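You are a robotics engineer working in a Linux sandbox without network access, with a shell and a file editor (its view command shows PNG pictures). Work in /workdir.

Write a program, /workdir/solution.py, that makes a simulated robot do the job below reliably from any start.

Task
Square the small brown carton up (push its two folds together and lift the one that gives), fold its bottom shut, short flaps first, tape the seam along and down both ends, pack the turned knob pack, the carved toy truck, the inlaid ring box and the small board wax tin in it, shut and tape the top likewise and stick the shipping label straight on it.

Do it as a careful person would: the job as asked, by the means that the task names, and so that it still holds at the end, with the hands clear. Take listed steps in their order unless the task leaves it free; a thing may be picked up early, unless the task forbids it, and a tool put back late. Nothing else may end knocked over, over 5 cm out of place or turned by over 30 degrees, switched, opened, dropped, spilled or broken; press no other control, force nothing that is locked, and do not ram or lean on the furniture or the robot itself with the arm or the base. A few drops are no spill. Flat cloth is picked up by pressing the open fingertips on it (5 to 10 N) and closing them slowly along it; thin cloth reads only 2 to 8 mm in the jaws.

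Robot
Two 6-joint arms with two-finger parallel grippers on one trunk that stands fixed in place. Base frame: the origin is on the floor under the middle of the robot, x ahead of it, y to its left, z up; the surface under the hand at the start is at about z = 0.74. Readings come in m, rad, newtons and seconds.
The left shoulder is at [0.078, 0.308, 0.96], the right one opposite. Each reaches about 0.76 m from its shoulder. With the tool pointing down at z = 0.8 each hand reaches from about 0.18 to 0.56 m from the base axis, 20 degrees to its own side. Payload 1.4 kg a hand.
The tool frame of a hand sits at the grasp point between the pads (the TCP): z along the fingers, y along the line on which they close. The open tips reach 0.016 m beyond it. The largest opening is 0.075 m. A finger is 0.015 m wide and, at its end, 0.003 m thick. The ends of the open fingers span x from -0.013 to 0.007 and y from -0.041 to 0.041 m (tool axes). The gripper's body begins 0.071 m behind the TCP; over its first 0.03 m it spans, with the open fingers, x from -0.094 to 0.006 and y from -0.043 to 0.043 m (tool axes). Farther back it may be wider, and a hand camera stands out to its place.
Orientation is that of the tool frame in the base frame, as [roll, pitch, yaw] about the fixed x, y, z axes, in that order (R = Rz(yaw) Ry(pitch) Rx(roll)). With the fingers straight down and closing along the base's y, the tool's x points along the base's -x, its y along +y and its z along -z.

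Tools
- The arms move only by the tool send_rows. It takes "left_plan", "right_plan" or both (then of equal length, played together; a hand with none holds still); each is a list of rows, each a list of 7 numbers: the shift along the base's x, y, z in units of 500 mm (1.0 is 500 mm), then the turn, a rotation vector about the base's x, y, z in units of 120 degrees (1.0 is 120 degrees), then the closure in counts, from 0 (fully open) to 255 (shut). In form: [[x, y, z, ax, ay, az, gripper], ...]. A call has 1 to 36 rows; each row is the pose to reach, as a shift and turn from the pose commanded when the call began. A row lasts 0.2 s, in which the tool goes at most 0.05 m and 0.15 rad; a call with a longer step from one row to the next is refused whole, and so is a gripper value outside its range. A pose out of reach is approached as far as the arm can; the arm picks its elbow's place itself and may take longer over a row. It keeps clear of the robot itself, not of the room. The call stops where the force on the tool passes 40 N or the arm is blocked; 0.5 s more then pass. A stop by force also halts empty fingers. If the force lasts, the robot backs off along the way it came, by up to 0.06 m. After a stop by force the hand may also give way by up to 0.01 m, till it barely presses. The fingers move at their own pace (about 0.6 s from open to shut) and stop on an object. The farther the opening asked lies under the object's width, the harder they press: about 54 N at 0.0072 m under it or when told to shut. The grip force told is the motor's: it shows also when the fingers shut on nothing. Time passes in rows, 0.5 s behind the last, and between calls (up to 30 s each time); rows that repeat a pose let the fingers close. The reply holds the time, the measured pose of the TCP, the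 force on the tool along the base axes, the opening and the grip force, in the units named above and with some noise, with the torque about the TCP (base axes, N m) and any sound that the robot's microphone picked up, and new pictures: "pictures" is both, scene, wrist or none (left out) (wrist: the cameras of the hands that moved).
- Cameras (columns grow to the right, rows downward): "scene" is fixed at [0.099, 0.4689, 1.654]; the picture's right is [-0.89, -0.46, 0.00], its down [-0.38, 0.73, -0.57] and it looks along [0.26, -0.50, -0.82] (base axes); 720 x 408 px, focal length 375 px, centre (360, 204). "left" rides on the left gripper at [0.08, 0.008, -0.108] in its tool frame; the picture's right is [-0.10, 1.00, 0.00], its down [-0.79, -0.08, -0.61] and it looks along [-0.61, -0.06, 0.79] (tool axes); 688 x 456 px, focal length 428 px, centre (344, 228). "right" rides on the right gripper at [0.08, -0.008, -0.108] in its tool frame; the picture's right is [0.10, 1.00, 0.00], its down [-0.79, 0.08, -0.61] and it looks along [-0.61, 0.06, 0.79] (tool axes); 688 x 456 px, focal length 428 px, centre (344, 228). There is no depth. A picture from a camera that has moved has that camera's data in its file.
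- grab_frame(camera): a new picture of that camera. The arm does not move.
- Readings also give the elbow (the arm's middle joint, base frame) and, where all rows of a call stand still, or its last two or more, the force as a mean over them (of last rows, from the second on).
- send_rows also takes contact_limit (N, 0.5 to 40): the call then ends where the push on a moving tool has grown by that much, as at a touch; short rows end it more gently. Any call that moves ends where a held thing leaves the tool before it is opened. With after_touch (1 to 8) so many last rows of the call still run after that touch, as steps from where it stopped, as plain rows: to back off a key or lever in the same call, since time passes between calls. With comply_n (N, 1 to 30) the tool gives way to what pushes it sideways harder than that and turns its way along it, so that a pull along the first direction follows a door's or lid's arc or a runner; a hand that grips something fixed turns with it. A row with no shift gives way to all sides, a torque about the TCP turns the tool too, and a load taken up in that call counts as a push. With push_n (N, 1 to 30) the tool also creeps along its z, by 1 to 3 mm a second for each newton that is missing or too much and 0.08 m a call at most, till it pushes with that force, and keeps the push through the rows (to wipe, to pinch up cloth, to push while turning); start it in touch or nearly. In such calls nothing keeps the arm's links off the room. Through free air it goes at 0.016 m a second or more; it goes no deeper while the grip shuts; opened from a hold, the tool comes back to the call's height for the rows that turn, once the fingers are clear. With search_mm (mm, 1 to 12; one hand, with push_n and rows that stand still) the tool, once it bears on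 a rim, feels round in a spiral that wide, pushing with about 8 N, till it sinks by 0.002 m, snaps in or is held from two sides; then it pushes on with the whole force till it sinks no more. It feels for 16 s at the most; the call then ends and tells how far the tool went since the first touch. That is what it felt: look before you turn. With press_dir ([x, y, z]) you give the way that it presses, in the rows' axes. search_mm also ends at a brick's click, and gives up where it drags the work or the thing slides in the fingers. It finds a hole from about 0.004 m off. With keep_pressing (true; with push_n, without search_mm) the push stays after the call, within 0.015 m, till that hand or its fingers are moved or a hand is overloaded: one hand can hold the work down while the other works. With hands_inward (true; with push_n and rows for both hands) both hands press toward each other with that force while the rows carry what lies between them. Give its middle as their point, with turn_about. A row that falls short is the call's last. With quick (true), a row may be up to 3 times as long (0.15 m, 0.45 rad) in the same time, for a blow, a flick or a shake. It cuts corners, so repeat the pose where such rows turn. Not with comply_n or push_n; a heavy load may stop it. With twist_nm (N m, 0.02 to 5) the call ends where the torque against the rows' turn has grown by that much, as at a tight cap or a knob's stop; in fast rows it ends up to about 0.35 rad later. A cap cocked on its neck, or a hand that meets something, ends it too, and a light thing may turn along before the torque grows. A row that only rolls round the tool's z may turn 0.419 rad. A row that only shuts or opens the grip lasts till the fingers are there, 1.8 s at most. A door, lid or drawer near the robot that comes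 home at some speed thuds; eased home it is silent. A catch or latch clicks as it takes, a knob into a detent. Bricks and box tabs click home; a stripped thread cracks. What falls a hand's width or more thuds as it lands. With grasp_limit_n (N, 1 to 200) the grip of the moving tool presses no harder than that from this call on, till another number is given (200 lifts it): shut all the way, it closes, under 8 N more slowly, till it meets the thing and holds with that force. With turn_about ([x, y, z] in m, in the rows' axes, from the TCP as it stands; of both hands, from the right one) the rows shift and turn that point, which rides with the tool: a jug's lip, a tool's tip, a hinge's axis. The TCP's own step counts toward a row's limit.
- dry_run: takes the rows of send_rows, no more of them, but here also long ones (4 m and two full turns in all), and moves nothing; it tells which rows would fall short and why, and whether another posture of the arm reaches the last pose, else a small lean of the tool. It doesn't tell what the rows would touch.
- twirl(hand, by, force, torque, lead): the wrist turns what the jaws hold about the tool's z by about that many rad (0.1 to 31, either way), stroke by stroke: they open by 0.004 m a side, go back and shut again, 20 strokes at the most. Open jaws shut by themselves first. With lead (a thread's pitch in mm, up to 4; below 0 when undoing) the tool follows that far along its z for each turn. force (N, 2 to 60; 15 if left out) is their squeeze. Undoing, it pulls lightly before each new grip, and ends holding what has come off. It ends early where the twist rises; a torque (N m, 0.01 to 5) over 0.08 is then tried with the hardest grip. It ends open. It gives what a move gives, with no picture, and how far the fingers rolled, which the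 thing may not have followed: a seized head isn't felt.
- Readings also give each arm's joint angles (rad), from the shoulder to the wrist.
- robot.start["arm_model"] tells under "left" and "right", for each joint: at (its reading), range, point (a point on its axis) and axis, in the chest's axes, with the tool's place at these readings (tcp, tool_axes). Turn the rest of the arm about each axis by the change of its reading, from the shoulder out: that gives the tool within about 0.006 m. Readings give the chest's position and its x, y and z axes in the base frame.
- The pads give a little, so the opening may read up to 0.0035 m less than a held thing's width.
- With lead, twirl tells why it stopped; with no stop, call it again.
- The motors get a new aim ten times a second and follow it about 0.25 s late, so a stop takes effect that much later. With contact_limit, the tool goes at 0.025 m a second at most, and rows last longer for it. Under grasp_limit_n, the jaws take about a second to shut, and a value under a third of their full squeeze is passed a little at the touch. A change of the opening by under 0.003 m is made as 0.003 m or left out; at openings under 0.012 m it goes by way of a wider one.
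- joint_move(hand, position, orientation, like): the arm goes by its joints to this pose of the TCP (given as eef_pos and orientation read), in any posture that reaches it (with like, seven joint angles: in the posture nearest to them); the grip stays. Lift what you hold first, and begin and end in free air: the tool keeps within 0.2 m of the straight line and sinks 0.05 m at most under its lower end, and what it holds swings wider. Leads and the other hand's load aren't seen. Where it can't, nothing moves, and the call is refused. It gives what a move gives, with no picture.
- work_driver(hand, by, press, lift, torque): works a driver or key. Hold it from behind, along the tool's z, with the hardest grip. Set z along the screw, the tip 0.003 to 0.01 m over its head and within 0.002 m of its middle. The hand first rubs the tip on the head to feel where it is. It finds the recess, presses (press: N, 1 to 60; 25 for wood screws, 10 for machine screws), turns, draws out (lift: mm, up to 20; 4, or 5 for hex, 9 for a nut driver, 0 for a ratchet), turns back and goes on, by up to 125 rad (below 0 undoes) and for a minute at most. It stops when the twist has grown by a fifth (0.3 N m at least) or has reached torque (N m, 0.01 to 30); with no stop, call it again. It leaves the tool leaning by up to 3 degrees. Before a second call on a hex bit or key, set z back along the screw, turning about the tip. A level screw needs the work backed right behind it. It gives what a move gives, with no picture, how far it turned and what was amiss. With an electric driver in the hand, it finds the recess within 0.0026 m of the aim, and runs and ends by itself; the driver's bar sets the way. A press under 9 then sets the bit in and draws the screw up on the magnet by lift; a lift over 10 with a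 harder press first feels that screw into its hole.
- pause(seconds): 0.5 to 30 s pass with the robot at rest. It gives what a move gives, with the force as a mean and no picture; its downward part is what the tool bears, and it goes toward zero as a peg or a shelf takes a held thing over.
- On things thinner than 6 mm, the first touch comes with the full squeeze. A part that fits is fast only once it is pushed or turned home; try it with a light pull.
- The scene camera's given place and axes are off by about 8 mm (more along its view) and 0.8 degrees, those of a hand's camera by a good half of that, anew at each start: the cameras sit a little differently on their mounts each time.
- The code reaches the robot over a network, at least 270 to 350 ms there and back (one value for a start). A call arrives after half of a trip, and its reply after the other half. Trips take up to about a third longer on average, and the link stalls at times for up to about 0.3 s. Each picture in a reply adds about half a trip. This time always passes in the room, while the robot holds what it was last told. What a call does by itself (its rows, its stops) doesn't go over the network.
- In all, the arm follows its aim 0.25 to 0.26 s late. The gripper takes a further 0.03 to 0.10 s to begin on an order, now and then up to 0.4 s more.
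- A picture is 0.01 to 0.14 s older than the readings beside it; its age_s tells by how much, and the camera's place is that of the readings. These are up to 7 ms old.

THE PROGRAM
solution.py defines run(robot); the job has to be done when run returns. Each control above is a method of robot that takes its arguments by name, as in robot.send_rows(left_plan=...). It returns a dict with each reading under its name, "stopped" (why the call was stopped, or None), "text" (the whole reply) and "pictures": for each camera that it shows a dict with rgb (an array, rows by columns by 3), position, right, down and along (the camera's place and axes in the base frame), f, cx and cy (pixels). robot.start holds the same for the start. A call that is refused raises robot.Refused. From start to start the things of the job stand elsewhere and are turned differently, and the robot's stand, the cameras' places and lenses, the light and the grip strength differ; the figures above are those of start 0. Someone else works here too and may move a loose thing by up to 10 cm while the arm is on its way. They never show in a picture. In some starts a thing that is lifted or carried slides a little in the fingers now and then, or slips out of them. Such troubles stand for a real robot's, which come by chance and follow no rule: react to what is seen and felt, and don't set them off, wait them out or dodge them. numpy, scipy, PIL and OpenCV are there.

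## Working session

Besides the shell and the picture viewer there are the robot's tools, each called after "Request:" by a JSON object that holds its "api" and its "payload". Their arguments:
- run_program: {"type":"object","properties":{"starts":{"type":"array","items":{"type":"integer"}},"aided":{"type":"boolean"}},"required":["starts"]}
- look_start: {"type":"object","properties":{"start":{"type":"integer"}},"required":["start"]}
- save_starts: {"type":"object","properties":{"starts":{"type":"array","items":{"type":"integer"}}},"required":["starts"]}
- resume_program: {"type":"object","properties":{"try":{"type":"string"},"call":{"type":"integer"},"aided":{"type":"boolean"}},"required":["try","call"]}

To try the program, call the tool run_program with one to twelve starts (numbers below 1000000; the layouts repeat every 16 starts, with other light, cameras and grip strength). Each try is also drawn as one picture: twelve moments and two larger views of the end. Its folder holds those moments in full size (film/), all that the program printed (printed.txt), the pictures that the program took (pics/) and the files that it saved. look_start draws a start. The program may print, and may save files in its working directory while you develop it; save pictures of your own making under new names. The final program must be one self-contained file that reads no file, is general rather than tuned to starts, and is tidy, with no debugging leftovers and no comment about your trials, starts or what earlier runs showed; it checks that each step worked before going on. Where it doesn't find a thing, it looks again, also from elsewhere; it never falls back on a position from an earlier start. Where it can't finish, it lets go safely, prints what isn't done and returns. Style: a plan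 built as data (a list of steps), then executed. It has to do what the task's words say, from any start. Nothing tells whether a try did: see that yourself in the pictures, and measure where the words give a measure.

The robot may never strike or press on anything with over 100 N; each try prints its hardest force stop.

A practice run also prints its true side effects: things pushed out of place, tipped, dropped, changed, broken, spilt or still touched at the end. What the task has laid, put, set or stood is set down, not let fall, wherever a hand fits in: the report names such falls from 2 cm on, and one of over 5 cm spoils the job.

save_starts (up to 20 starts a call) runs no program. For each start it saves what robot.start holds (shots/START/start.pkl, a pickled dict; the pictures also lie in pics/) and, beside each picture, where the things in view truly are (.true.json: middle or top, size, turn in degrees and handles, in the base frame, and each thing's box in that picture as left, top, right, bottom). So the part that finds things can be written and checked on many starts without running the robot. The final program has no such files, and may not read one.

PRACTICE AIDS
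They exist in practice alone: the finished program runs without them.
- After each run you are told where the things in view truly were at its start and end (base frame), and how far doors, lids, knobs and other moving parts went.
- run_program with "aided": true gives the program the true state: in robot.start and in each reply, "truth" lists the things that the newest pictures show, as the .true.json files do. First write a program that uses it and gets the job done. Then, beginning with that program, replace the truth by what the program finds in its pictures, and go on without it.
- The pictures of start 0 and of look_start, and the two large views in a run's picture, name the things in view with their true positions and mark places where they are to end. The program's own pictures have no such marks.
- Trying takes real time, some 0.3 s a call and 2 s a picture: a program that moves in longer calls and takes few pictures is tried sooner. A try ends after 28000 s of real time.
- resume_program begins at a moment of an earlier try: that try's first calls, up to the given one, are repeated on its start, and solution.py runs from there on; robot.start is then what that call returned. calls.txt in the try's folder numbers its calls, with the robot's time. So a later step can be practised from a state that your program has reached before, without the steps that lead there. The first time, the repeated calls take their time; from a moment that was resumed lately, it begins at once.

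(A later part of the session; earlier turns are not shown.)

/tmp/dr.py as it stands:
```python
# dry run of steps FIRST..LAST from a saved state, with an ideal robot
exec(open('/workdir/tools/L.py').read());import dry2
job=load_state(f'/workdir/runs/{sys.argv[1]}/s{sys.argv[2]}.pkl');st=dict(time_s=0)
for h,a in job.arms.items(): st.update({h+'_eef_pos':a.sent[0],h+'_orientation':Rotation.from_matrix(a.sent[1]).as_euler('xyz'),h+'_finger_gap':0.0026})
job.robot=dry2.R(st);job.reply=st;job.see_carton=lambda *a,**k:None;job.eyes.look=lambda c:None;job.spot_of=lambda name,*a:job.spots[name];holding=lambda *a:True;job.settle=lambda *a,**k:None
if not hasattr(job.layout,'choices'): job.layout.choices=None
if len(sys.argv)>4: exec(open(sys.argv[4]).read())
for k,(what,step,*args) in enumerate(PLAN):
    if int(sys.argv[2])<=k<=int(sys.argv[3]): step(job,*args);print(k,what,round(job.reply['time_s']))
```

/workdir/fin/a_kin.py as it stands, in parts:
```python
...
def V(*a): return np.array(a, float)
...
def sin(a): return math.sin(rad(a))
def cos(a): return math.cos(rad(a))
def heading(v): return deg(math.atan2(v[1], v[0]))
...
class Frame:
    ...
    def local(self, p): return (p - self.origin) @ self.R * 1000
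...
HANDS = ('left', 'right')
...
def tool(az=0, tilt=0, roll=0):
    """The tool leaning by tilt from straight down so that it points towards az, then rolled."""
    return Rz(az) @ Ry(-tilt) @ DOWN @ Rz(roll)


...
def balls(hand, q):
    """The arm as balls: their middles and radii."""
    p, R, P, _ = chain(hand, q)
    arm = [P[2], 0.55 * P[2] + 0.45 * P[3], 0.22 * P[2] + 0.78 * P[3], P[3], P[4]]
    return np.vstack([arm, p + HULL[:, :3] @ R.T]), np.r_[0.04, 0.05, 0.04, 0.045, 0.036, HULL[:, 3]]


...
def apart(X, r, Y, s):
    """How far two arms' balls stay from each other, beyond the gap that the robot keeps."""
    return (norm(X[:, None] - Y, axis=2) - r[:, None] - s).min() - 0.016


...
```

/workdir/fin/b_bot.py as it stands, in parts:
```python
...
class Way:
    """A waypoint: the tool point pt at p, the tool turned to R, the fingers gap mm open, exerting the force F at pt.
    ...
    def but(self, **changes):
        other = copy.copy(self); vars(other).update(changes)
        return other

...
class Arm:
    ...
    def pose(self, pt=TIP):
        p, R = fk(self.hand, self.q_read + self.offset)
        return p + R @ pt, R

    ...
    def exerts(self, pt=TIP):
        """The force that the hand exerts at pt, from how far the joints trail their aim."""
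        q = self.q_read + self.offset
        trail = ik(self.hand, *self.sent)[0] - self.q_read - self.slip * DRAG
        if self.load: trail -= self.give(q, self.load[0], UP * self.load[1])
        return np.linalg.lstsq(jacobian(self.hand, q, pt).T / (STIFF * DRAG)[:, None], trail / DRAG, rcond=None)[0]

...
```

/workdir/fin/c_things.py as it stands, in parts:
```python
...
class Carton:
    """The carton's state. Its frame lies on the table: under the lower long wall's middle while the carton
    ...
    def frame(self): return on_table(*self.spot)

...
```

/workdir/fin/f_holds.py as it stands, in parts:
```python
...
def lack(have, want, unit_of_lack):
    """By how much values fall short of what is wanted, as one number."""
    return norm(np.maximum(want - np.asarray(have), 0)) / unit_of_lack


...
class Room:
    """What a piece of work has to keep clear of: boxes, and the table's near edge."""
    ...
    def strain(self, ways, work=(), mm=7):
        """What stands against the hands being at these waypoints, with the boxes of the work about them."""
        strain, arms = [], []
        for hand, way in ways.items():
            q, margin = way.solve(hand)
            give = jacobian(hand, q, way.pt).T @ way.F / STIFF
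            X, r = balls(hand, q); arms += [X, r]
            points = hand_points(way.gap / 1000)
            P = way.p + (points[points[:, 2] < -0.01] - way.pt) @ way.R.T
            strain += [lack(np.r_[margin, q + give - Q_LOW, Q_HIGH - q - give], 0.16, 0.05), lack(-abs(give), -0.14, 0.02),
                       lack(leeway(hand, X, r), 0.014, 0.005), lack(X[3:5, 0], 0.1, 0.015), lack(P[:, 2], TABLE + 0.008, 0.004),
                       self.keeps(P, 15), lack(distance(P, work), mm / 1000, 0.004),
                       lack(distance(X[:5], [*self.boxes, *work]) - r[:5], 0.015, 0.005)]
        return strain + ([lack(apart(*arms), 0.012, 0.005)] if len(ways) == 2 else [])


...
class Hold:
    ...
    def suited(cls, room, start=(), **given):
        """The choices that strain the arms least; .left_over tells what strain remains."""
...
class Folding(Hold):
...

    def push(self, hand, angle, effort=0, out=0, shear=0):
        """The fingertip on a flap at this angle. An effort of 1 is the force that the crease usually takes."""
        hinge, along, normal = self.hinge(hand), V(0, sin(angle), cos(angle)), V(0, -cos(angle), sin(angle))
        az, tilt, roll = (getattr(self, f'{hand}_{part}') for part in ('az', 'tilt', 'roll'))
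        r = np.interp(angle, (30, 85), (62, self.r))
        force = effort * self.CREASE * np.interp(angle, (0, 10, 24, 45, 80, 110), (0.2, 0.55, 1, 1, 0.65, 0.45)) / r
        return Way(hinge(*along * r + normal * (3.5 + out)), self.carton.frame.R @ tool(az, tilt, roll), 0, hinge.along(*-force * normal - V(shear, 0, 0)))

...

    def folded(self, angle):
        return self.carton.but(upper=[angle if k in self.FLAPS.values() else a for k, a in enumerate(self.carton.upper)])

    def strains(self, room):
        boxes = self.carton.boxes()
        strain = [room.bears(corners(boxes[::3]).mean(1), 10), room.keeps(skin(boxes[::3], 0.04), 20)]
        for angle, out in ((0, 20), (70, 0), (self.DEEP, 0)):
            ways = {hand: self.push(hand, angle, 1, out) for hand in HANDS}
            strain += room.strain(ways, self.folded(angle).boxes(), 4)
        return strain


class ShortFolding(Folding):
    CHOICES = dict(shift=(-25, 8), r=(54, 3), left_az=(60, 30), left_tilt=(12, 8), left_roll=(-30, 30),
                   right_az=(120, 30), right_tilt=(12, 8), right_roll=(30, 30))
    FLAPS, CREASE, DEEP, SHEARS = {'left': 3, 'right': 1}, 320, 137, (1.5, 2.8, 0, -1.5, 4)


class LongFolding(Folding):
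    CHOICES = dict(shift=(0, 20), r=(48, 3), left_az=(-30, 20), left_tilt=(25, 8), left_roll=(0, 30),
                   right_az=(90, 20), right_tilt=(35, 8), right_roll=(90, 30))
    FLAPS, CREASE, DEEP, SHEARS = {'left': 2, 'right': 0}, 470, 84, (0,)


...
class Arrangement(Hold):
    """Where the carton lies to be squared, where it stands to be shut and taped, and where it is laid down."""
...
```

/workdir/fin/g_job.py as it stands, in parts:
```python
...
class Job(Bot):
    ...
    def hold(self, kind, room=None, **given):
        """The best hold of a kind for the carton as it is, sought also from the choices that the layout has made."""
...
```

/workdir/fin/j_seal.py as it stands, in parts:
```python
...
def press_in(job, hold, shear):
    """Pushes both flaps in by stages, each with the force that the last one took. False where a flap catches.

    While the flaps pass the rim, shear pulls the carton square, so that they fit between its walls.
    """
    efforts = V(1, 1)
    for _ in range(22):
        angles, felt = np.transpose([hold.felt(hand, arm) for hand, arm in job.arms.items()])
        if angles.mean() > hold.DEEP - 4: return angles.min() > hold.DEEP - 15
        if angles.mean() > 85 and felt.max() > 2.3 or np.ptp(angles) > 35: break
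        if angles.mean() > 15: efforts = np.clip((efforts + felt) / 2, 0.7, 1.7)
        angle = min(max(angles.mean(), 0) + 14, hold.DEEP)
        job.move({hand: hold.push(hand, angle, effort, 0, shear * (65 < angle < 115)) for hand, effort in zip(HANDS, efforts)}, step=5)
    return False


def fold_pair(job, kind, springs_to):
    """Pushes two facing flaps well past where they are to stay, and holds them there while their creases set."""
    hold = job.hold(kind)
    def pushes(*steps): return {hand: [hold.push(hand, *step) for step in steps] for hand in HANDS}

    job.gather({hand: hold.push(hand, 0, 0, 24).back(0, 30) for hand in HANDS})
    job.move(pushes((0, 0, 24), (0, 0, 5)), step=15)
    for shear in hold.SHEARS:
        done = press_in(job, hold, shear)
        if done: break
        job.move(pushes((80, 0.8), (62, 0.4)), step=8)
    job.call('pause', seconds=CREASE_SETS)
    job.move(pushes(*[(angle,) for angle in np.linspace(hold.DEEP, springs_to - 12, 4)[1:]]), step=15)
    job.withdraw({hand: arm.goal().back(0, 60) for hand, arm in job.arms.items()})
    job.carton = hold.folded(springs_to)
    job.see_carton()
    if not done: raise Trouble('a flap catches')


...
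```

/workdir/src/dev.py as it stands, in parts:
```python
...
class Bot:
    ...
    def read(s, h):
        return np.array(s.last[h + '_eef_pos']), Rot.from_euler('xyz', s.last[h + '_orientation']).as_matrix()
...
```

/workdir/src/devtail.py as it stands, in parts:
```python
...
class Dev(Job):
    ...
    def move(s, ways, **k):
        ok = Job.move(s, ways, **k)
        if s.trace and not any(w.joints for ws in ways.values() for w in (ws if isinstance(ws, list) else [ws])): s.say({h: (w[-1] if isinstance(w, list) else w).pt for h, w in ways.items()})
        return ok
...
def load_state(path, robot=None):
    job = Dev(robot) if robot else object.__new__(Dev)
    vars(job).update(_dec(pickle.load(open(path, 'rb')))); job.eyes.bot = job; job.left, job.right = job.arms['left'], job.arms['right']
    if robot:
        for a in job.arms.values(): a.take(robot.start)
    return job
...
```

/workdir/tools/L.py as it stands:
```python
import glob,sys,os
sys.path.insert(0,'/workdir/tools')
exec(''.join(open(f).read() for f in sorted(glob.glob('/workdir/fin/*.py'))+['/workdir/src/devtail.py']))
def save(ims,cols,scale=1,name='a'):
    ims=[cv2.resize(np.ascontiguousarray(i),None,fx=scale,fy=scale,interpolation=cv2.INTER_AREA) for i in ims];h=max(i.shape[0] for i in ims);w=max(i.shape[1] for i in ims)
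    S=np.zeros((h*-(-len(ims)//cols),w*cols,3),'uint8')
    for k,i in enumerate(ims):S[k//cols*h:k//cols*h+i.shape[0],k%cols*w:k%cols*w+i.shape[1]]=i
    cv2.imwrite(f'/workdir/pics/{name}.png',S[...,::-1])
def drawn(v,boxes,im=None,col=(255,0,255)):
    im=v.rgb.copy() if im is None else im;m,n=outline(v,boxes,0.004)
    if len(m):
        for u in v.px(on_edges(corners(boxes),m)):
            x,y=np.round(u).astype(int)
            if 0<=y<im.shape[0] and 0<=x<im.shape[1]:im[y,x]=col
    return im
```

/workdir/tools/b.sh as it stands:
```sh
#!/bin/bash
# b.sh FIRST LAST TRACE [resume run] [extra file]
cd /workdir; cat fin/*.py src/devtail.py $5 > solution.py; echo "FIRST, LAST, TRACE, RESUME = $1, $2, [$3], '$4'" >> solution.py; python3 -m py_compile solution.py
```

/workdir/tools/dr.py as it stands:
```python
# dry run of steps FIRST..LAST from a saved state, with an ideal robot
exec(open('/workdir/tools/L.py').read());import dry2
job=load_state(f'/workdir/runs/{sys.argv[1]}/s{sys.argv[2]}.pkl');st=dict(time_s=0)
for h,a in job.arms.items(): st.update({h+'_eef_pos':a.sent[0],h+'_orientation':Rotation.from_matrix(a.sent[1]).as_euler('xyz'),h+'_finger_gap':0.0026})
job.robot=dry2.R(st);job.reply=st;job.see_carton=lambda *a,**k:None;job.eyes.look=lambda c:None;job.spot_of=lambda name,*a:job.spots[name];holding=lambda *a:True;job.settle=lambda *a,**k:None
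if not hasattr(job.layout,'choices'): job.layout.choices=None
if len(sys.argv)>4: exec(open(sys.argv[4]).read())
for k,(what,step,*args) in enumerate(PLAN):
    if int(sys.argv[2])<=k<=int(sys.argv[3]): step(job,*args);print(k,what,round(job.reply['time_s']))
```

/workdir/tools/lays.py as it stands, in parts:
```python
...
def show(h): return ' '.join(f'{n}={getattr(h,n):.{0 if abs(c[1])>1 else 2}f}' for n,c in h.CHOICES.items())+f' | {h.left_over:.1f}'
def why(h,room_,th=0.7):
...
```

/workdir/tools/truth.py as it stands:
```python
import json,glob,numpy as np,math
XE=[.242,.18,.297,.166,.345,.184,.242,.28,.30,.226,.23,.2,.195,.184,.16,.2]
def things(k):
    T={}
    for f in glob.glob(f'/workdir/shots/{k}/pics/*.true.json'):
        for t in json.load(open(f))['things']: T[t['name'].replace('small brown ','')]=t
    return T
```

Request:
{"api": "resume_program", "payload": {"try": "072_start0", "call": 197, "aided": true}}

```text
start 0: the program ran to its end; ended at 642 s after 74 calls; force stops 0; side effects: gp gun is still touched; picture: runs/075_start0/film.png
truly, at the start (base frame, m): small brown carton middle [0.506, -0.221, 0.742], turned -89.0 degrees; turned knob pack middle [0.447, 0.208, 0.758], turned -175.0 degrees; small brown carton inside top [0.461, -0.222, 0.818], turned -89.0 degrees; carved toy truck middle [0.492, 0.017, 0.759], turned 97.0 degrees; inlaid ring box middle [0.363, -0.055, 0.759], turned -13.0 degrees; small board wax tin middle [0.323, 0.085, 0.755], turned -37.0 degrees; shipping label middle [0.594, 0.043, 0.815], turned -102.0 degrees; small brown carton left bottom flap middle [0.42, -0.188, 0.748], turned to 0.0 degrees (shut 90.0, open 0.0); small brown carton front bottom flap middle [0.417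, -0.223, 0.742], turned to 0.0 degrees (shut 90.0, open 0.0); small brown carton left wall middle [0.505, -0.186, 0.748], turned to 2.0 degrees (shut 90.0, open 0.0); small brown carton back bottom flap middle [0.42, -0.373, 0.751], turned to 0.0 degrees (shut 90.0, open 0.0); small brown carton back wall middle [0.509, -0.371, 0.751], turned to 178.0 degrees (shut 90.0, open 0.0); small brown carton left top flap middle [0.59, -0.184, 0.748], turned to 0.0 degrees (shut 90.0, open 0.0); small brown carton front top flap middle [0.595, -0.219, 0.742], turned to 0.0 degrees (shut 90.0, open 0.0); small brown carton back top flap middle [0.598, -0.369, 0.751], turned to 0.0 degrees (shut 90.0, open 0.0); label feeder middle [0.619, 0.038, 0.777], turned -102.0 degrees
truly, at the end (base frame, m): small brown carton middle [0.276, -0.009, 0.867], turned -55.0 degrees; turned knob pack middle [0.447, 0.208, 0.758], turned -175.0 degrees; small brown carton inside top [0.338, 0.035, 0.912], turned -55.0 degrees; carved toy truck middle [0.557, 0.187, 0.759], turned 96.0 degrees; inlaid ring box middle [0.337, 0.189, 0.759], turned -9.0 degrees; small board wax tin middle [0.268, 0.151, 0.755], turned -25.0 degrees; shipping label middle [0.594, 0.043, 0.815], turned -102.0 degrees; red tape gun middle [0.283, 0.071, 1.044], turned -51.0 degrees; small brown carton left bottom flap middle [0.296, 0.092, 0.914], turned to 88.3 degrees (shut 90.0, open 0.0); small brown carton front bottom flap middle [0.28, -0.006, 0.956], turned to 7.6 degrees (shut 90.0, open 0.0); small brown carton back bottom flap middle [0.38, 0.057, 0.941], turned to 53.2 degrees (shut 90.0, open 0.0); small brown carton left wall middle [0.276, 0.124, 0.866], turned to 87.4 degrees (shut 90.0, open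 0.0); small brown carton right bottom flap middle [0.384, -0.026, 0.916], turned to 88.8 degrees (shut 90.0, open 0.0); small brown carton back wall middle [0.405, 0.074, 0.867], turned to 92.6 degrees (shut 90.0, open 0.0); small brown carton left top flap middle [0.277, 0.123, 0.781], turned to 1.3 degrees (shut 90.0, open 0.0); small brown carton right wall middle [0.405, -0.059, 0.868], turned to 87.4 degrees (shut 90.0, open 0.0)
truly, parts that move: small brown carton left bottom flap turns from 90 (shut) to 0 (open) degrees: 0 at the start, 0 to 90.7 on the way, 88.3 at the end; small brown carton front bottom flap turns from 90 (shut) to 0 (open) degrees: 0 at the start, -1.5 to 20.4 on the way, 7.6 at the end; small brown carton left wall turns from 90 (shut) to 0 (open) degrees: 2 at the start, 2 to 89.5 on the way, 87.4 at the end; small brown carton back bottom flap turns from 90 (shut) to 0 (open) degrees: 0 at the start, -4.1 to 90.4 on the way, 53.2 at the end; small brown carton back wall turns from 90 (shut) to 0 (open) degrees: 178 at the start, 90.5 to 178 on the way, 92.6 at the end; small brown carton left top flap turns from 90 (shut) to 0 (open) degrees: 0 at the start, 0 to 1.3 on the way, 1.3 at the end; small brown carton front top flap turns from 90 (shut) to 0 (open) degrees: 0 at the start, -6.3 to 0.6 on the way, -1.3 at the end; small brown carton back top flap turns from 90 (shut) to 0 (open) degrees: 0 at the start, 0 to 8.8 on the way, 1.9 at the end
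47 r[165 18 315] F[1 1 1] g22 bb=90 fb=8 lb=90 lW=88 rb=91 c[388 -102 866]-38/90
#248 r[165 21 320] F[0 -0 1] g22 bb=90 fb=8 lb=90 lW=88 rb=91 c[388 -102 866]-38/90
#249 r[115 -1 110] F[-5 0 -0] g22 l[-69 7 176] F[4 -1 -17] g39 bb=90 bt=2 fb=8 lb=90 lW=88 rb=91 c[389 -101 866]-38/90
#250 r[114 -3 129] F[-5 -0 1] g22 bb=90 bt=2 fb=8 lb=90 lW=88 rb=91 c[389 -101 866]-38/90
#251 r[114 -4 153] F[-5 -0 1] g22 bb=90 bt=2 fb=8 lb=90 lW=88 rb=91 c[389 -101 866]-38/90
#252 r[113 -4 175] F[-5 1 1] g22 bb=90 bt=2 fb=8 lb=90 lW=88 rb=91 c[389 -101 866]-38/90
#253 r[116 -29 151] F[-1 1 -1] g22 l[-70 7 175] F[1 -1 -16] g39 bb=90 bt=2 fb=8 lb=90 lW=88 rb=91 c[389 -101 866]-38/90
#254 r[112 -36 159] F[-6 1 -0] g22 bb=90 bt=2 fb=8 lb=90 lW=87 rb=91 c[389 -101 866]-38/90
#255 l[-64 1 220] F[0 -1 1] g39 bb=53 fb=8 lb=88 lW=87 rb=89 c[325 -62 866]-41/90
#257 l[-32 52 176] F[-1 0 -15] bb=90 bt=3 fb=8 lb=90 lW=87 rb=90 c[327 -56 866]-41/90
#258 r[41 -50 154] F[-4 2 -2] g22 bb=90 bt=3 fb=8 lb=90 lW=87 rb=90 c[326 -56 866]-41/90
#259 r[13 -68 166] F[-6 3 -3] g22 bb=90 fb=8 lb=90 lW=87 rb=90 c[303 -38 866]-46/90
#260 r[-76 -37 177] F[-1 3 -5] g22 bb=90 bt=3 fb=8 lb=91 lW=87 rb=93 c[292 -24 866]-50/90
#261 r[-111 -15 178] F[0 3 -1] g22 bb=90 bt=4 fb=8 lb=91 lW=87 rb=93 c[293 -24 866]-50/90
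#262 r[-69 -31 185] F[-0 -0 1] g22 l[-57 45 175] F[-0 -0 -18] bb=90 bt=3 fb=8 lb=91 lW=87 rb=93 c[292 -24 866]-50/90
#263 r[-67 -26 178] F[1 1 -2] g22 bb=90 bt=3 fb=8 lb=91 lW=87 rb=94 c[292 -24 866]-50/90
#264 r[-65 -17 177] F[2 1 -5] g22 bb=90 bt=3 fb=8 lb=91 lW=87 rb=94 c[292 -24 866]-50/90
#265 r[-64 -7 176] F[2 1 -8] g22 bb=90 bt=3 fb=8 lb=91 lW=87 rb=94 c[293 -24 866]-50/90
#266 r[-72 -4 174] F[-2 2 -9] g22 l[-56 44 175] F[3 -0 -18] bb=90 bt=3 fb=8 lb=91 lW=87 rb=94 c[293 -24 866]-50/90
#267 r[-103 -4 175] F[-2 1 -5] g22 bb=90 bt=3 fb=8 lb=91 lW=87 rb=93 c[292 -24 866]-50/90
  #268 NOTE None ['right hand out of reach, approached as far as the arm can: row 4 (row 4: the arm would meet the other arm; short by 0.00']
#268 r[-134 -11 161] F[0 -0 -4] g22 bb=90 bt=3 fb=8 lb=91 lW=87 rb=93 c[292 -24 866]-50/90
  #269 NOTE None ['right hand out of reach, approached as far as the arm can: row 1 (row 1: the arm would meet the other arm; short by 0.04']
#269 r[-135 -11 160] F[0 -0 -4] g22 bb=90 bt=3 fb=8 lb=91 lW=87 rb=93 c[292 -24 866]-50/90
#270 l[-30 53 238] F[1 -1 -2] bb=53 bt=2 fb=8 lb=88 lW=87 rb=89 c[292 -25 866]-50/90
9 tape #271 t642 cpu2 bb=53 bt=2 fb=8 lb=88 lW=87 rb=89 c[276 -9 867]-55/90
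```

```bash
cd /workdir && sed -n 1,22p runs/075_start0/printed.txt | cut -c1-150
```

```text
  LongFolding 5 49 -38 34 25 91 35 139 | 1.0
#200 r[4 -104 269] F[0 -0 1] bb=-4 fb=-2 lb=82 lW=88 rb=88 c[361 -131 866]-40/90
#201 l[6 88 236] F[0 -0 0] r[3 -87 234] F[0 -0 1] bb=-2 lb=82 lW=88 rb=88 c[361 -132 866]-40/90
#202 l[3 64 234] F[-0 -5 -1] r[3 -69 232] F[0 5 -0] bb=16 fb=14 lb=82 lW=89 rb=88 c[363 -131 866]-40/90
#203 l[3 55 229] F[-0 -7 -3] r[-1 -63 223] F[1 10 -4] bb=26 bt=3 fb=20 ft=-2 lb=83 lW=90 rb=88 c[365 -129 866]-41/90
#204 l[3 55 225] F[-0 -8 -4] r[-4 -60 208] F[1 11 -5] bb=33 bt=8 fb=20 ft=-4 lb=84 lW=89 rb=88 c[369 -123 866]-41/90
#205 l[-2 35 208] F[-1 -7 -3] r[-5 -56 192] F[1 8 -3] bb=65 bt=3 fb=14 ft=-2 lb=87 lW=88 rb=89 c[375 -110 866]-40/90
#206 l[-2 30 181] F[-1 -2 -3] r[-5 -51 172] F[0 5 -6] bb=90 bt=8 fb=8 ft=-6 lb=90 lW=88 rb=90 c[381 -103 866]-40/90
#208 l[4 43 223] F[-0 -0 1] r[3 -44 224] F[-0 -1 1] bb=53 bt=2 fb=8 lb=87 lW=88 rb=89 c[393 -98 866]-39/90
#209 l[5 44 286] F[-0 -0 0] r[5 -44 284] F[-0 -1 0] bb=53 bt=2 fb=8 lb=87 lW=88 rb=89 c[393 -98 866]-39/90
  see #219 [447 -37 -38] 0.75 n5 sk88 [50 84 50 84] err[2 5 0]1
7 long #219 t0 cpu3 bb=53 bt=2 fb=8 lb=87 lW=88 rb=89 c[393 -98 866]-39/90
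  gun #219 0.7 right tilt30 [495 -599 29] [377 -560 35]
8 gun #242 t575 cpu0 
  Taping 84 48 -60 26 -31 51 -47 31 -64 | 0.2
#244 l[-69 6 176] F[1 -1 -15] g39 bb=90 fb=8 lb=90 lW=88 rb=91 c[388 -103 866]-38/90
#247 r[165 18 315] F[1 1 1] g22 bb=90 fb=8 lb=90 lW=88 rb=91 c[388 -102 866]-38/90
#248 r[165 21 320] F[0 -0 1] g22 bb=90 fb=8 lb=90 lW=88 rb=91 c[388 -102 866]-38/90
#249 r[115 -1 110] F[-5 0 -0] g22 l[-69 7 176] F[4 -1 -17] g39 bb=90 bt=2 fb=8 lb=90 lW=88 rb=91 c[389 -101 866]-38/90
#250 r[114 -3 129] F[-5 -0 1] g22 bb=90 bt=2 fb=8 lb=90 lW=88 rb=91 c[389 -101 866]-38/90
#251 r[114 -4 153] F[-5 -0 1] g22 bb=90 bt=2 fb=8 lb=90 lW=88 rb=91 c[389 -101 866]-38/90
#252 r[113 -4 175] F[-5 1 1] g22 bb=90 bt=2 fb=8 lb=90 lW=88 rb=91 c[389 -101 866]-38/90
```

```bash
cd /workdir && python3 - <<'E'
p='fin/f_holds.py'; s=open(p).read()
a=s.index("    def push(self, hand, angle"); b=s.index("    def folded(self, angle)")
s=s[:a]+'''    def reach(self, angle): return np.interp(angle, (30, 85), (60, self.r))

    def push(self, hand, angle, effort=0, out=0, shear=0, lift=0):
        """The fingertip on a flap at this angle. An effort of 1 is the force that the crease usually takes."""
        hinge, along, normal = self.hinge(hand), V(0, sin(angle), cos(angle)), V(0, -cos(angle), sin(angle))
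        az, tilt, roll = (getattr(self, f'{hand}_{part}') for part in ('az', 'tilt', 'roll'))
        R = self.carton.frame.R @ tool(az, np.interp(angle, (25, 80), (min(tilt, self.first_tilt), tilt)), roll)
        force = effort * self.CREASE * np.interp(angle, (0, 10, 24, 45, 80, 110), (0.2, 0.55, 1, 1, 0.65, 0.45)) / self.reach(angle)
        return Way(hinge(*along * (self.reach(angle) + lift) + normal * (3.5 + out)), R, 0, hinge.along(*-force * normal - V(shear, 0, 0)))

    def felt(self, hand, arm):
        """How far a hand has folded its flap, with what effort, and by how much its tip has sunk towards the hinge."""
        _, y, z = self.hinge(hand).local(arm.pose()[0])
        angle = heading((z, y)) + 4; usual = self.push(hand, angle, 1).F
        return angle, arm.exerts() @ usual / (usual @ usual), self.reach(angle) - math.hypot(y, z)

'''+s[b:]
s=s.replace("CHOICES = dict(shift=(-25, 8), r=(54, 3), ","CHOICES = dict(shift=(-25, 8), r=(54, 3), first_tilt=(20, 6), ")
s=s.replace("CHOICES = dict(shift=(0, 20), r=(48, 3), ","CHOICES = dict(shift=(0, 20), r=(48, 3), first_tilt=(14, 6), ")
s=s.replace("320, 137,","320, 145,").replace("((0, 20), (70, 0), (self.DEEP, 0))","((0, 20), (45, 0), (self.DEEP, 0))")
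open(p,'w').write(s)
p='fin/j_seal.py'; s=open(p).read()
a=s.index("    efforts = V(1, 1)"); b=s.index("def fold_pair")
s=s[:a]+'''    efforts, lifts = V(1, 1), V(0, 0)
    for _ in range(24):
        angles, felt, sunk = np.transpose([hold.felt(hand, arm) for hand, arm in job.arms.items()])
        blocked = (felt > 2.2) & (angles > 82)
        if all(angles > hold.DEEP - 4 - 14 * blocked): return True
        if any(blocked & (angles < hold.DEEP - 25)) or np.ptp(angles) > 60: break
        if angles.mean() > 12: efforts = np.clip(0.3 * efforts + 0.7 * felt, 0.8, 1.6)
        lifts = np.clip(lifts + 0.7 * sunk, 0, 12)
        goals = np.minimum(np.maximum(angles, 0) + 13, min(max(angles.min(), 0) + 28, hold.DEEP))
        job.move({hand: hold.push(hand, goal, effort, 0, shear * (65 < goal < 115), lift)
                  for hand, goal, effort, lift in zip(HANDS, goals, efforts, lifts)}, step=5)
    return False


'''+s[b:]
open(p,'w').write(s)
E
cat >> src/devtail.py <<'E'
E
grep -n "choices" fin/g_job.py; grep -n " 5 stand up\|^5 " runs/072_start0/printed.txt; tools/b.sh 6 9 "6,7,9" 072_start0; python3 tools/dr.py 072_start0 6 6 2>&1 | tail -3
```

```text
44:        """The best hold of a kind for the carton as it is, sought also from the choices that the layout has made."""
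46:        for start in [(), *(hold.choices for _, hold in self.layout.holds() if type(hold) is kind)]:
3:5 stand up #168 t0 cpu2 
  File "<string>", line 1188, in <genexpr>
  File "<string>", line 1136, in holds
AttributeError: 'Arrangement' object has no attribute '2 first_tilt'. Did you mean: '2 right_tilt'?
```

```bash
cd /workdir && python3 - <<'E'
p='src/devtail.py'; s=open(p).read()
s=s.replace("    if robot:\n        for a in job.arms","    if job.layout:\n        for n, c in Arrangement.CHOICES.items(): vars(job.layout).setdefault(n, c[0])\n    if robot:\n        for a in job.arms")
open(p,'w').write(s)
E
tools/b.sh 6 9 "6,7,9" 072_start0; python3 tools/dr.py 072_start0 6 7 2>&1 | tail -5
```

```text
  ShortFolding -21 55 22 54 13 -30 69 22 19 | 1.6
6 short 25
  LongFolding -10 50 25 -30 32 35 90 34 133 | 2.0
7 long 47
```

Request:
{"api": "resume_program", "payload": {"try": "072_start0", "call": 168, "aided": true}}

```text
start 0: the program ran to its end; ended at 441 s after 13 calls; force stops 0; side effects: gp carton left bottom is still touched; gp carton right bottom is still touched; picture: runs/076_start0/film.png
truly, at the start (base frame, m): small brown carton middle [0.506, -0.221, 0.742], turned -89.0 degrees; turned knob pack middle [0.447, 0.208, 0.758], turned -175.0 degrees; small brown carton inside top [0.461, -0.222, 0.818], turned -89.0 degrees; carved toy truck middle [0.492, 0.017, 0.759], turned 97.0 degrees; inlaid ring box middle [0.363, -0.055, 0.759], turned -13.0 degrees; small board wax tin middle [0.323, 0.085, 0.755], turned -37.0 degrees; shipping label middle [0.594, 0.043, 0.815], turned -102.0 degrees; small brown carton left bottom flap middle [0.42, -0.188, 0.748], turned to 0.0 degrees (shut 90.0, open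 0.0); small brown carton front bottom flap middle [0.417, -0.223, 0.742], turned to 0.0 degrees (shut 90.0, open 0.0); small brown carton left wall middle [0.505, -0.186, 0.748], turned to 2.0 degrees (shut 90.0, open 0.0); small brown carton back bottom flap middle [0.42, -0.373, 0.751], turned to 0.0 degrees (shut 90.0, open 0.0); small brown carton back wall middle [0.509, -0.371, 0.751], turned to 178.0 degrees (shut 90.0, open 0.0); small brown carton left top flap middle [0.59, -0.184, 0.748], turned to 0.0 degrees (shut 90.0, open 0.0); small brown carton front top flap middle [0.595, -0.219, 0.742], turned to 0.0 degrees (shut 90.0, open 0.0); small brown carton back top flap middle [0.598, -0.369, 0.751], turned to 0.0 degrees (shut 90.0, open 0.0); label feeder middle [0.619, 0.038, 0.777], turned -102.0 degrees
truly, at the end (base frame, m): small brown carton middle [0.36, -0.13, 0.866], turned -39.0 degrees; turned knob pack middle [0.447, 0.208, 0.758], turned -175.0 degrees; small brown carton inside top [0.409, -0.07, 0.911], turned -39.0 degrees; carved toy truck middle [0.557, 0.187, 0.759], turned 96.0 degrees; inlaid ring box middle [0.336, 0.179, 0.759], turned -13.0 degrees; small board wax tin middle [0.323, 0.085, 0.755], turned -37.0 degrees; shipping label middle [0.594, 0.043, 0.815], turned -102.0 degrees; small brown carton right bottom flap middle [0.481, -0.126, 0.939], turned to 47.5 degrees (shut 90.0, open 0.0); small brown carton left bottom flap middle [0.342, -0.018, 0.946], turned to 31.5 degrees (shut 90.0, open 0.0); small brown carton front bottom flap middle [0.36, -0.131, 0.955], turned to -1.5 degrees (shut 90.0, open 0.0); small brown carton right wall middle [0.501, -0.145, 0.866], turned to 84.7 degrees (shut 90.0, open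 0.0); small brown carton left wall middle [0.327, -0.004, 0.866], turned to 84.7 degrees (shut 90.0, open 0.0); small brown carton back bottom flap middle [0.469, -0.018, 0.955], turned to -3.7 degrees (shut 90.0, open 0.0); small brown carton back wall middle [0.468, -0.02, 0.866], turned to 95.3 degrees (shut 90.0, open 0.0); small brown carton right top flap middle [0.501, -0.145, 0.782], turned to -0.0 degrees (shut 90.0, open 0.0); small brown carton left top flap middle [0.327, -0.004, 0.782], turned to 0.0 degrees (shut 90.0, open 0.0)
truly, parts that move: small brown carton left bottom flap turns from 90 (shut) to 0 (open) degrees: 0 at the start, 0 to 45.4 on the way, 31.5 at the end; small brown carton front bottom flap turns from 90 (shut) to 0 (open) degrees: 0 at the start, -2.2 to 0.6 on the way, -1.5 at the end; small brown carton left wall turns from 90 (shut) to 0 (open) degrees: 2 at the start, 2 to 91 on the way, 84.7 at the end; small brown carton back bottom flap turns from 90 (shut) to 0 (open) degrees: 0 at the start, -15.7 to 0 on the way, -3.7 at the end; small brown carton back wall turns from 90 (shut) to 0 (open) degrees: 178 at the start, 89 to 178 on the way, 95.3 at the end; small brown carton left top flap turns from 90 (shut) to 0 (open) degrees: 0 at the start, 0 to 0 on the way, 0 at the end; small brown carton front top flap turns from 90 (shut) to 0 (open) degrees: 0 at the start, 0 to 1.4 on the way, 1.4 at the end; small brown carton back top flap turns from 90 (shut) to 0 (open) degrees: 0 at the start, 0 to 0 on the way, 0 at the end
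  ShortFolding -21 55 22 54 13 -30 69 22 19 | 1.6
#171 r[139 -20 263] F[0 0 -0] lW=83 c[362 -132 866]-39/90
#172 l[-123 -20 232] F[-0 0 1] r[120 -21 230] F[-0 -0 1] lW=83 c[362 -131 866]-39/90
#173 l[-106 -20 230] F[4 -0 -0] r[101 -20 229] F[-3 -1 0] lb=12 lW=83 rb=13 c[360 -130 867]-39/90
#174 l[-96 -21 228] F[6 -0 -1] r[91 -18 226] F[-5 -1 -1] lb=22 lW=84 rb=23 c[361 -130 866]-39/90
#175 l[-84 -22 221] F[5 0 -2] r[78 -18 219] F[-5 -2 0] bb=-2 lb=36 lW=84 rb=39 c[361 -130 866]-39/90
#176 l[-76 -22 216] F[4 0 -3] r[68 -18 212] F[-4 -1 -2] bb=-3 fb=-2 lb=45 lW=84 rb=52 c[361 -130 866]-39/90
  #177 NOTE stopped in row 2 (left hand): the arm was blocked (arm near the other arm); the commanded  []
#177 l[-82 -22 217] F[0 0 0] r[78 -16 215] F[0 0 0] bb=-4 fb=-2 lb=42 lW=85 rb=44 c[361 -130 866]-39/90
  #178 NOTE None ['left hand out of reach, approached as far as the arm can: row 3 (row 3: the arm would meet the other arm; short by 0.004']
#178 l[-80 -21 215] F[0 0 0] r[65 -19 211] F[0 0 0] bb=-4 fb=-2 lb=44 lW=85 rb=54 c[361 -130 866]-39/90
  #179 NOTE stopped in row 2 (left hand): the arm was blocked (hand on something outside); the command []
#179 l[-89 -21 215] F[0 0 0] r[74 -16 213] F[0 0 0] bb=-4 fb=-2 lb=37 lW=85 rb=48 c[361 -130 866]-39/90
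  #180 NOTE None ['left hand out of reach, approached as far as the arm can: row 3 (row 3: the arm would meet the other arm; short by 0.006']
#180 l[-84 -20 218] F[0 0 0] r[65 -21 211] F[0 0 0] bb=-4 fb=-2 lb=39 lW=85 rb=54 c[361 -130 866]-39/90
  #181 NOTE stopped in row 2 (left hand): the arm was blocked (hand on something outside); the command []
#181 l[-93 -20 218] F[0 0 0] r[73 -18 214] F[0 0 0] bb=-4 fb=-2 lb=32 lW=85 rb=48 c[360 -130 866]-39/90
FAILED 6 short #181: the left arm cannot reach [ 0.339 -0.034  0.96 ]
```

```bash
cd /workdir && python3 - <<'E'
p='fin/f_holds.py'; s=open(p).read()
s=s.replace("X, r = balls(hand, q); arms += [X, r]","X, r = balls(hand, q); arms.append((balls(hand, q + give)[0], X, r))")
s=s.replace("return strain + ([lack(apart(*arms), 0.012, 0.005)] if len(ways) == 2 else [])",
"return strain + [lack([apart(a[k], a[2], b[k], b[2]) for k in (0, 1)], 0.012, 0.005) for a, b in itertools.combinations(arms, 2)]")
s=s.replace("first_tilt=(20, 6), ","").replace("first_tilt=(14, 6), ","")
s=s.replace("        R = self.carton.frame.R @ tool(az, np.interp(angle, (25, 80), (min(tilt, self.first_tilt), tilt)), roll)\n","        R = self.carton.frame.R @ tool(az, tilt, roll)\n")
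s=s.replace("""        for angle, out in ((0, 20), (45, 0), (self.DEEP, 0)):
            ways = {hand: self.push(hand, angle, 1, out) for hand in HANDS}""","""        for angle, effort, out in ((0, 0, 20), (52, 1.2, 0), (82, 1.2, 0), (self.DEEP, 1, 0))[:3 + (self.DEEP > 90)]:
            ways = {hand: self.push(hand, angle, effort, out) for hand in HANDS}""")
open(p,'w').write(s)
E
cat > /tmp/t2.py <<'E'
exec(open('/workdir/tools/lays.py').read())
room=Room([],0.2)
for spot in ((.42,-.07,-39),(.42,-.12,-35),(.38,-.2,-40),(.36,-.17,-50),(.42,-.05,-55)):
  for lower in (0,90):
    c=Carton(spot,False,88,lower=[lower]*4)
    for K,cc in ((ShortFolding,c),(LongFolding,c.but(upper=V(0,85,0,85)))):
        h=K.suited(room,carton=cc); print(spot,lower,show(h),why(h,room))
E
python3 /tmp/t2.py | sed 's/left_/l/g;s/right_/r/g'
```

```text
(0.42, -0.07, -39) 0 shift=-14 r=54 laz=55 ltilt=19 lroll=-23 raz=67 rtilt=19 rroll=41 | 2.4 r:lim=0.9 l:work=1.5 r:work=2.4
(0.42, -0.07, -39) 0 shift=-4 r=46 laz=-49 ltilt=46 lroll=-11 raz=90 rtilt=38 rroll=137 | 0.4 
(0.42, -0.07, -39) 90 shift=-22 r=54 laz=24 ltilt=22 lroll=-45 raz=92 rtilt=16 rroll=32 | 1.6 apart=1.0 l:work=1.5 r:work=1.6
(0.42, -0.07, -39) 90 shift=3 r=46 laz=-43 ltilt=43 lroll=-15 raz=99 rtilt=32 rroll=148 | 0.4 
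(0.42, -0.12, -35) 0 shift=-20 r=52 laz=-9 ltilt=20 lroll=-10 raz=75 rtilt=22 rroll=34 | 2.4 l:lim=1.0 l:work=2.4 r:work=1.8
(0.42, -0.12, -35) 0 shift=-5 r=49 laz=-45 ltilt=43 lroll=-9 raz=85 rtilt=38 rroll=144 | 0.6 
(0.42, -0.12, -35) 90 shift=-21 r=55 laz=51 ltilt=17 lroll=-27 raz=91 rtilt=15 rroll=55 | 1.8 r:lim=0.7 l:work=1.6 r:work=1.8
(0.42, -0.12, -35) 90 shift=4 r=48 laz=-49 ltilt=41 lroll=-12 raz=85 rtilt=38 rroll=146 | 0.5 
(0.38, -0.2, -40) 0 shift=-20 r=49 laz=19 ltilt=27 lroll=-66 raz=78 rtilt=14 rroll=20 | 1.0 r:work=1.0
(0.38, -0.2, -40) 0 shift=-1 r=48 laz=-36 ltilt=45 lroll=-13 raz=83 rtilt=39 rroll=143 | 1.6 apart=1.6
(0.38, -0.2, -40) 90 shift=-21 r=47 laz=13 ltilt=18 lroll=-52 raz=115 rtilt=19 rroll=73 | 1.7 r:work=1.7
(0.38, -0.2, -40) 90 shift=1 r=48 laz=-35 ltilt=42 lroll=-16 raz=88 rtilt=38 rroll=142 | 1.7 apart=1.7
(0.36, -0.17, -50) 0 shift=-24 r=54 laz=36 ltilt=24 lroll=-25 raz=127 rtilt=26 rroll=47 | 1.8 l:work=1.8 r:work=1.5
(0.36, -0.17, -50) 0 shift=0 r=48 laz=-38 ltilt=46 lroll=-9 raz=85 rtilt=34 rroll=135 | 1.2 apart=1.2
(0.36, -0.17, -50) 90 shift=-26 r=53 laz=47 ltilt=13 lroll=-28 raz=155 rtilt=23 rroll=72 | 1.8 apart=0.9 l:work=1.8 r:work=0.9
(0.36, -0.17, -50) 90 shift=5 r=49 laz=-37 ltilt=36 lroll=25 raz=89 rtilt=37 rroll=137 | 4.7 apart=4.7
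(0.42, -0.05, -55) 0 shift=-27 r=53 laz=61 ltilt=12 lroll=-19 raz=103 rtilt=13 rroll=60 | 2.1 apart=0.9 l:work=1.3 r:work=2.1
(0.42, -0.05, -55) 0 shift=-9 r=48 laz=-37 ltilt=55 lroll=-6 raz=106 rtilt=39 rroll=132 | 1.1 apart=1.1
(0.42, -0.05, -55) 90 shift=-20 r=55 laz=37 ltilt=19 lroll=-42 raz=122 rtilt=8 rroll=57 | 2.1 apart=0.8 l:work=1.9 r:work=2.1
(0.42, -0.05, -55) 90 shift=1 r=48 laz=-29 ltilt=42 lroll=-11 raz=104 rtilt=36 rroll=131 | 2.4 apart=2.4
```

```bash
cd /workdir && tools/b.sh 6 9 "6,7,9" 072_start0; python3 tools/dr.py 072_start0 6 7 2>&1 | tail -5
```

```text
  ShortFolding -14 54 52 14 -24 62 21 46 | 2.1
6 short 26
  LongFolding -3 46 -50 45 -14 91 35 141 | 0.3
7 long 48
```

Request:
{"api": "resume_program", "payload": {"try": "072_start0", "call": 168, "aided": true}}

```text
start 0: the program ran to its end; ended at 568 s after 100 calls; force stops 0; side effects: none; picture: runs/077_start0/film.png
truly, at the start (base frame, m): small brown carton middle [0.506, -0.221, 0.742], turned -89.0 degrees; turned knob pack middle [0.447, 0.208, 0.758], turned -175.0 degrees; small brown carton inside top [0.461, -0.222, 0.818], turned -89.0 degrees; carved toy truck middle [0.492, 0.017, 0.759], turned 97.0 degrees; inlaid ring box middle [0.363, -0.055, 0.759], turned -13.0 degrees; small board wax tin middle [0.323, 0.085, 0.755], turned -37.0 degrees; shipping label middle [0.594, 0.043, 0.815], turned -102.0 degrees; small brown carton left bottom flap middle [0.42, -0.188, 0.748], turned to 0.0 degrees (shut 90.0, open 0.0); small brown carton front bottom flap middle [0.417, -0.223, 0.742], turned to 0.0 degrees (shut 90.0, open 0.0); small brown carton left wall middle [0.505, -0.186, 0.748], turned to 2.0 degrees (shut 90.0,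 open 0.0); small brown carton back bottom flap middle [0.42, -0.373, 0.751], turned to 0.0 degrees (shut 90.0, open 0.0); small brown carton back wall middle [0.509, -0.371, 0.751], turned to 178.0 degrees (shut 90.0, open 0.0); small brown carton left top flap middle [0.59, -0.184, 0.748], turned to 0.0 degrees (shut 90.0, open 0.0); small brown carton front top flap middle [0.595, -0.219, 0.742], turned to 0.0 degrees (shut 90.0, open 0.0); small brown carton back top flap middle [0.598, -0.369, 0.751], turned to 0.0 degrees (shut 90.0, open 0.0); label feeder middle [0.619, 0.038, 0.777], turned -102.0 degrees
truly, at the end (base frame, m): small brown carton middle [0.348, -0.124, 0.866], turned -41.0 degrees; turned knob pack middle [0.447, 0.208, 0.758], turned -175.0 degrees; small brown carton inside top [0.399, -0.066, 0.911], turned -41.0 degrees; carved toy truck middle [0.557, 0.187, 0.759], turned 96.0 degrees; inlaid ring box middle [0.336, 0.179, 0.759], turned -13.0 degrees; small board wax tin middle [0.323, 0.085, 0.755], turned -37.0 degrees; shipping label middle [0.594, 0.043, 0.815], turned -102.0 degrees; small brown carton left bottom flap middle [0.343, -0.019, 0.926], turned to 69.9 degrees (shut 90.0, open 0.0); small brown carton back bottom flap middle [0.456, -0.01, 0.955], turned to -4.0 degrees (shut 90.0, open 0.0); small brown carton left wall middle [0.317, 0.006, 0.866], turned to 87.7 degrees (shut 90.0, open 0.0); small brown carton front bottom flap middle [0.348, -0.124, 0.955], turned to -1.5 degrees (shut 90.0, open 0.0); small brown carton back wall middle [0.454, -0.012, 0.866], turned to 92.3 degrees (shut 90.0, open 0.0); small brown carton right bottom flap middle [0.463, -0.12, 0.936], turned to 53.5 degrees (shut 90.0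, open 0.0); small brown carton left top flap middle [0.317, 0.006, 0.782], turned to 0.0 degrees (shut 90.0, open 0.0); small brown carton back top flap middle [0.453, -0.012, 0.778], turned to 1.2 degrees (shut 90.0, open 0.0); small brown carton right wall middle [0.485, -0.141, 0.866], turned to 87.7 degrees (shut 90.0, open 0.0)
truly, parts that move: small brown carton left bottom flap turns from 90 (shut) to 0 (open) degrees: 0 at the start, 0 to 119.2 on the way, 69.9 at the end; small brown carton front bottom flap turns from 90 (shut) to 0 (open) degrees: 0 at the start, -2.5 to 1 on the way, -1.5 at the end; small brown carton left wall turns from 90 (shut) to 0 (open) degrees: 2 at the start, 2 to 92.4 on the way, 87.7 at the end; small brown carton back bottom flap turns from 90 (shut) to 0 (open) degrees: 0 at the start, -5 to 0 on the way, -4 at the end; small brown carton back wall turns from 90 (shut) to 0 (open) degrees: 178 at the start, 87.6 to 178 on the way, 92.3 at the end; small brown carton left top flap turns from 90 (shut) to 0 (open) degrees: 0 at the start, 0 to 0 on the way, 0 at the end; small brown carton front top flap turns from 90 (shut) to 0 (open) degrees: 0 at the start, -0.1 to 1.9 on the way, -0.1 at the end; small brown carton back top flap turns from 90 (shut) to 0 (open) degrees: 0 at the start, 0 to 1.2 on the way, 1.2 at the end
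W=87 rb=81 c[357 -126 866]-41/90
#235 l[-60 -18 153] F[0 -1 -1] r[58 -9 186] F[1 2 -8] bb=-4 lb=112 lW=87 rb=81 c[357 -126 866]-41/90
#236 l[-60 -18 153] F[0 -1 -1] r[58 -9 186] F[1 2 -8] bb=-4 lb=112 lW=87 rb=81 c[357 -126 866]-41/90
#237 l[-60 -18 153] F[-1 -1 -1] r[58 -9 186] F[1 2 -8] bb=-4 lb=112 lW=87 rb=81 c[357 -126 866]-41/90
#238 l[-61 -18 152] F[-1 -1 -1] r[58 -9 186] F[1 2 -8] bb=-4 lb=112 lW=87 rb=81 c[357 -126 866]-41/90
#239 l[-61 -18 152] F[-1 -1 -1] r[58 -9 186] F[1 2 -8] bb=-4 lb=112 lW=87 rb=81 c[357 -126 866]-41/90
#240 l[-61 -18 152] F[-1 -1 -0] r[58 -9 186] F[1 2 -8] bb=-4 lb=112 lW=87 rb=81 c[357 -126 866]-41/90
#241 l[-61 -18 152] F[-1 -1 -0] r[58 -9 186] F[1 2 -8] bb=-4 lb=112 lW=87 rb=81 c[357 -126 866]-41/90
#242 l[-61 -18 152] F[-1 -1 -0] r[58 -9 186] F[1 2 -8] bb=-4 lb=112 lW=87 rb=81 c[357 -126 866]-41/90
#243 l[-61 -18 152] F[-1 -1 -0] r[58 -9 186] F[1 2 -8] bb=-4 lb=112 lW=87 rb=81 c[357 -126 866]-41/90
#244 l[-61 -18 153] F[-1 -1 -0] r[58 -9 186] F[1 2 -8] bb=-4 lb=112 lW=87 rb=81 c[357 -126 866]-41/90
#245 l[-61 -19 153] F[-1 -1 -0] r[58 -9 186] F[1 2 -8] bb=-4 lb=112 lW=87 rb=81 c[357 -126 866]-41/90
#246 l[-61 -19 153] F[-1 -1 -0] r[58 -9 186] F[1 2 -8] bb=-4 lb=112 lW=87 rb=81 c[357 -126 866]-41/90
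#247 l[-61 -19 153] F[-1 -1 -0] r[58 -9 186] F[1 2 -8] bb=-4 lb=112 lW=87 rb=81 c[357 -126 866]-41/90
#248 l[-61 -19 153] F[-1 -1 -0] r[58 -9 186] F[1 2 -8] bb=-4 lb=112 lW=87 rb=81 c[357 -126 866]-41/90
#249 l[-61 -19 153] F[-1 -1 -0] r[58 -9 186] F[1 2 -8] bb=-4 lb=112 lW=87 rb=81 c[357 -126 866]-41/90
#250 l[-61 -19 152] F[-1 -1 -0] r[58 -9 186] F[1 2 -8] bb=-4 lb=112 lW=87 rb=81 c[357 -126 866]-41/90
#251 l[-61 -19 152] F[-1 -1 -0] r[58 -9 186] F[1 2 -8] bb=-4 lb=112 lW=87 rb=81 c[357 -126 866]-41/90
#252 l[-62 -16 195] F[0 1 0] r[60 -15 199] F[-1 -1 -0] bb=-4 lb=75 lW=89 rb=66 c[354 -127 866]-41/90
#253 l[-58 4 176] F[0 2 -2] r[55 -25 183] F[-0 -3 -3] bb=-4 lb=90 lW=92 rb=85 c[352 -129 866]-43/90
#254 l[-62 5 154] F[-0 2 -0] r[57 -26 182] F[1 0 -8] bb=-4 ft=2 lb=110 lW=92 rb=84 c[352 -129 866]-43/90
#255 l[-62 -12 194] F[0 -0 1] r[58 -19 197] F[-1 -0 -0] bb=-4 ft=2 lb=76 lW=89 rb=67 c[349 -126 866]-42/90
#257 l[-61 -12 197] F[1 -0 -1] r[59 -13 197] F[-0 -1 -1] bb=-4 fb=-2 ft=2 lb=74 lW=88 rb=68 c[349 -124 866]-41/90
#258 l[-61 -13 223] F[-0 -0 0] r[60 -15 253] F[-0 -0 0] bb=-4 fb=-2 lb=70 lW=88 rb=54 c[348 -124 866]-41/90
  see #268 [406 -64 -40] 0.78 n5 sk88 [-2 84 -3 84] err[3 7 0]1
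FAILED 6 short #268: a flap catches
```

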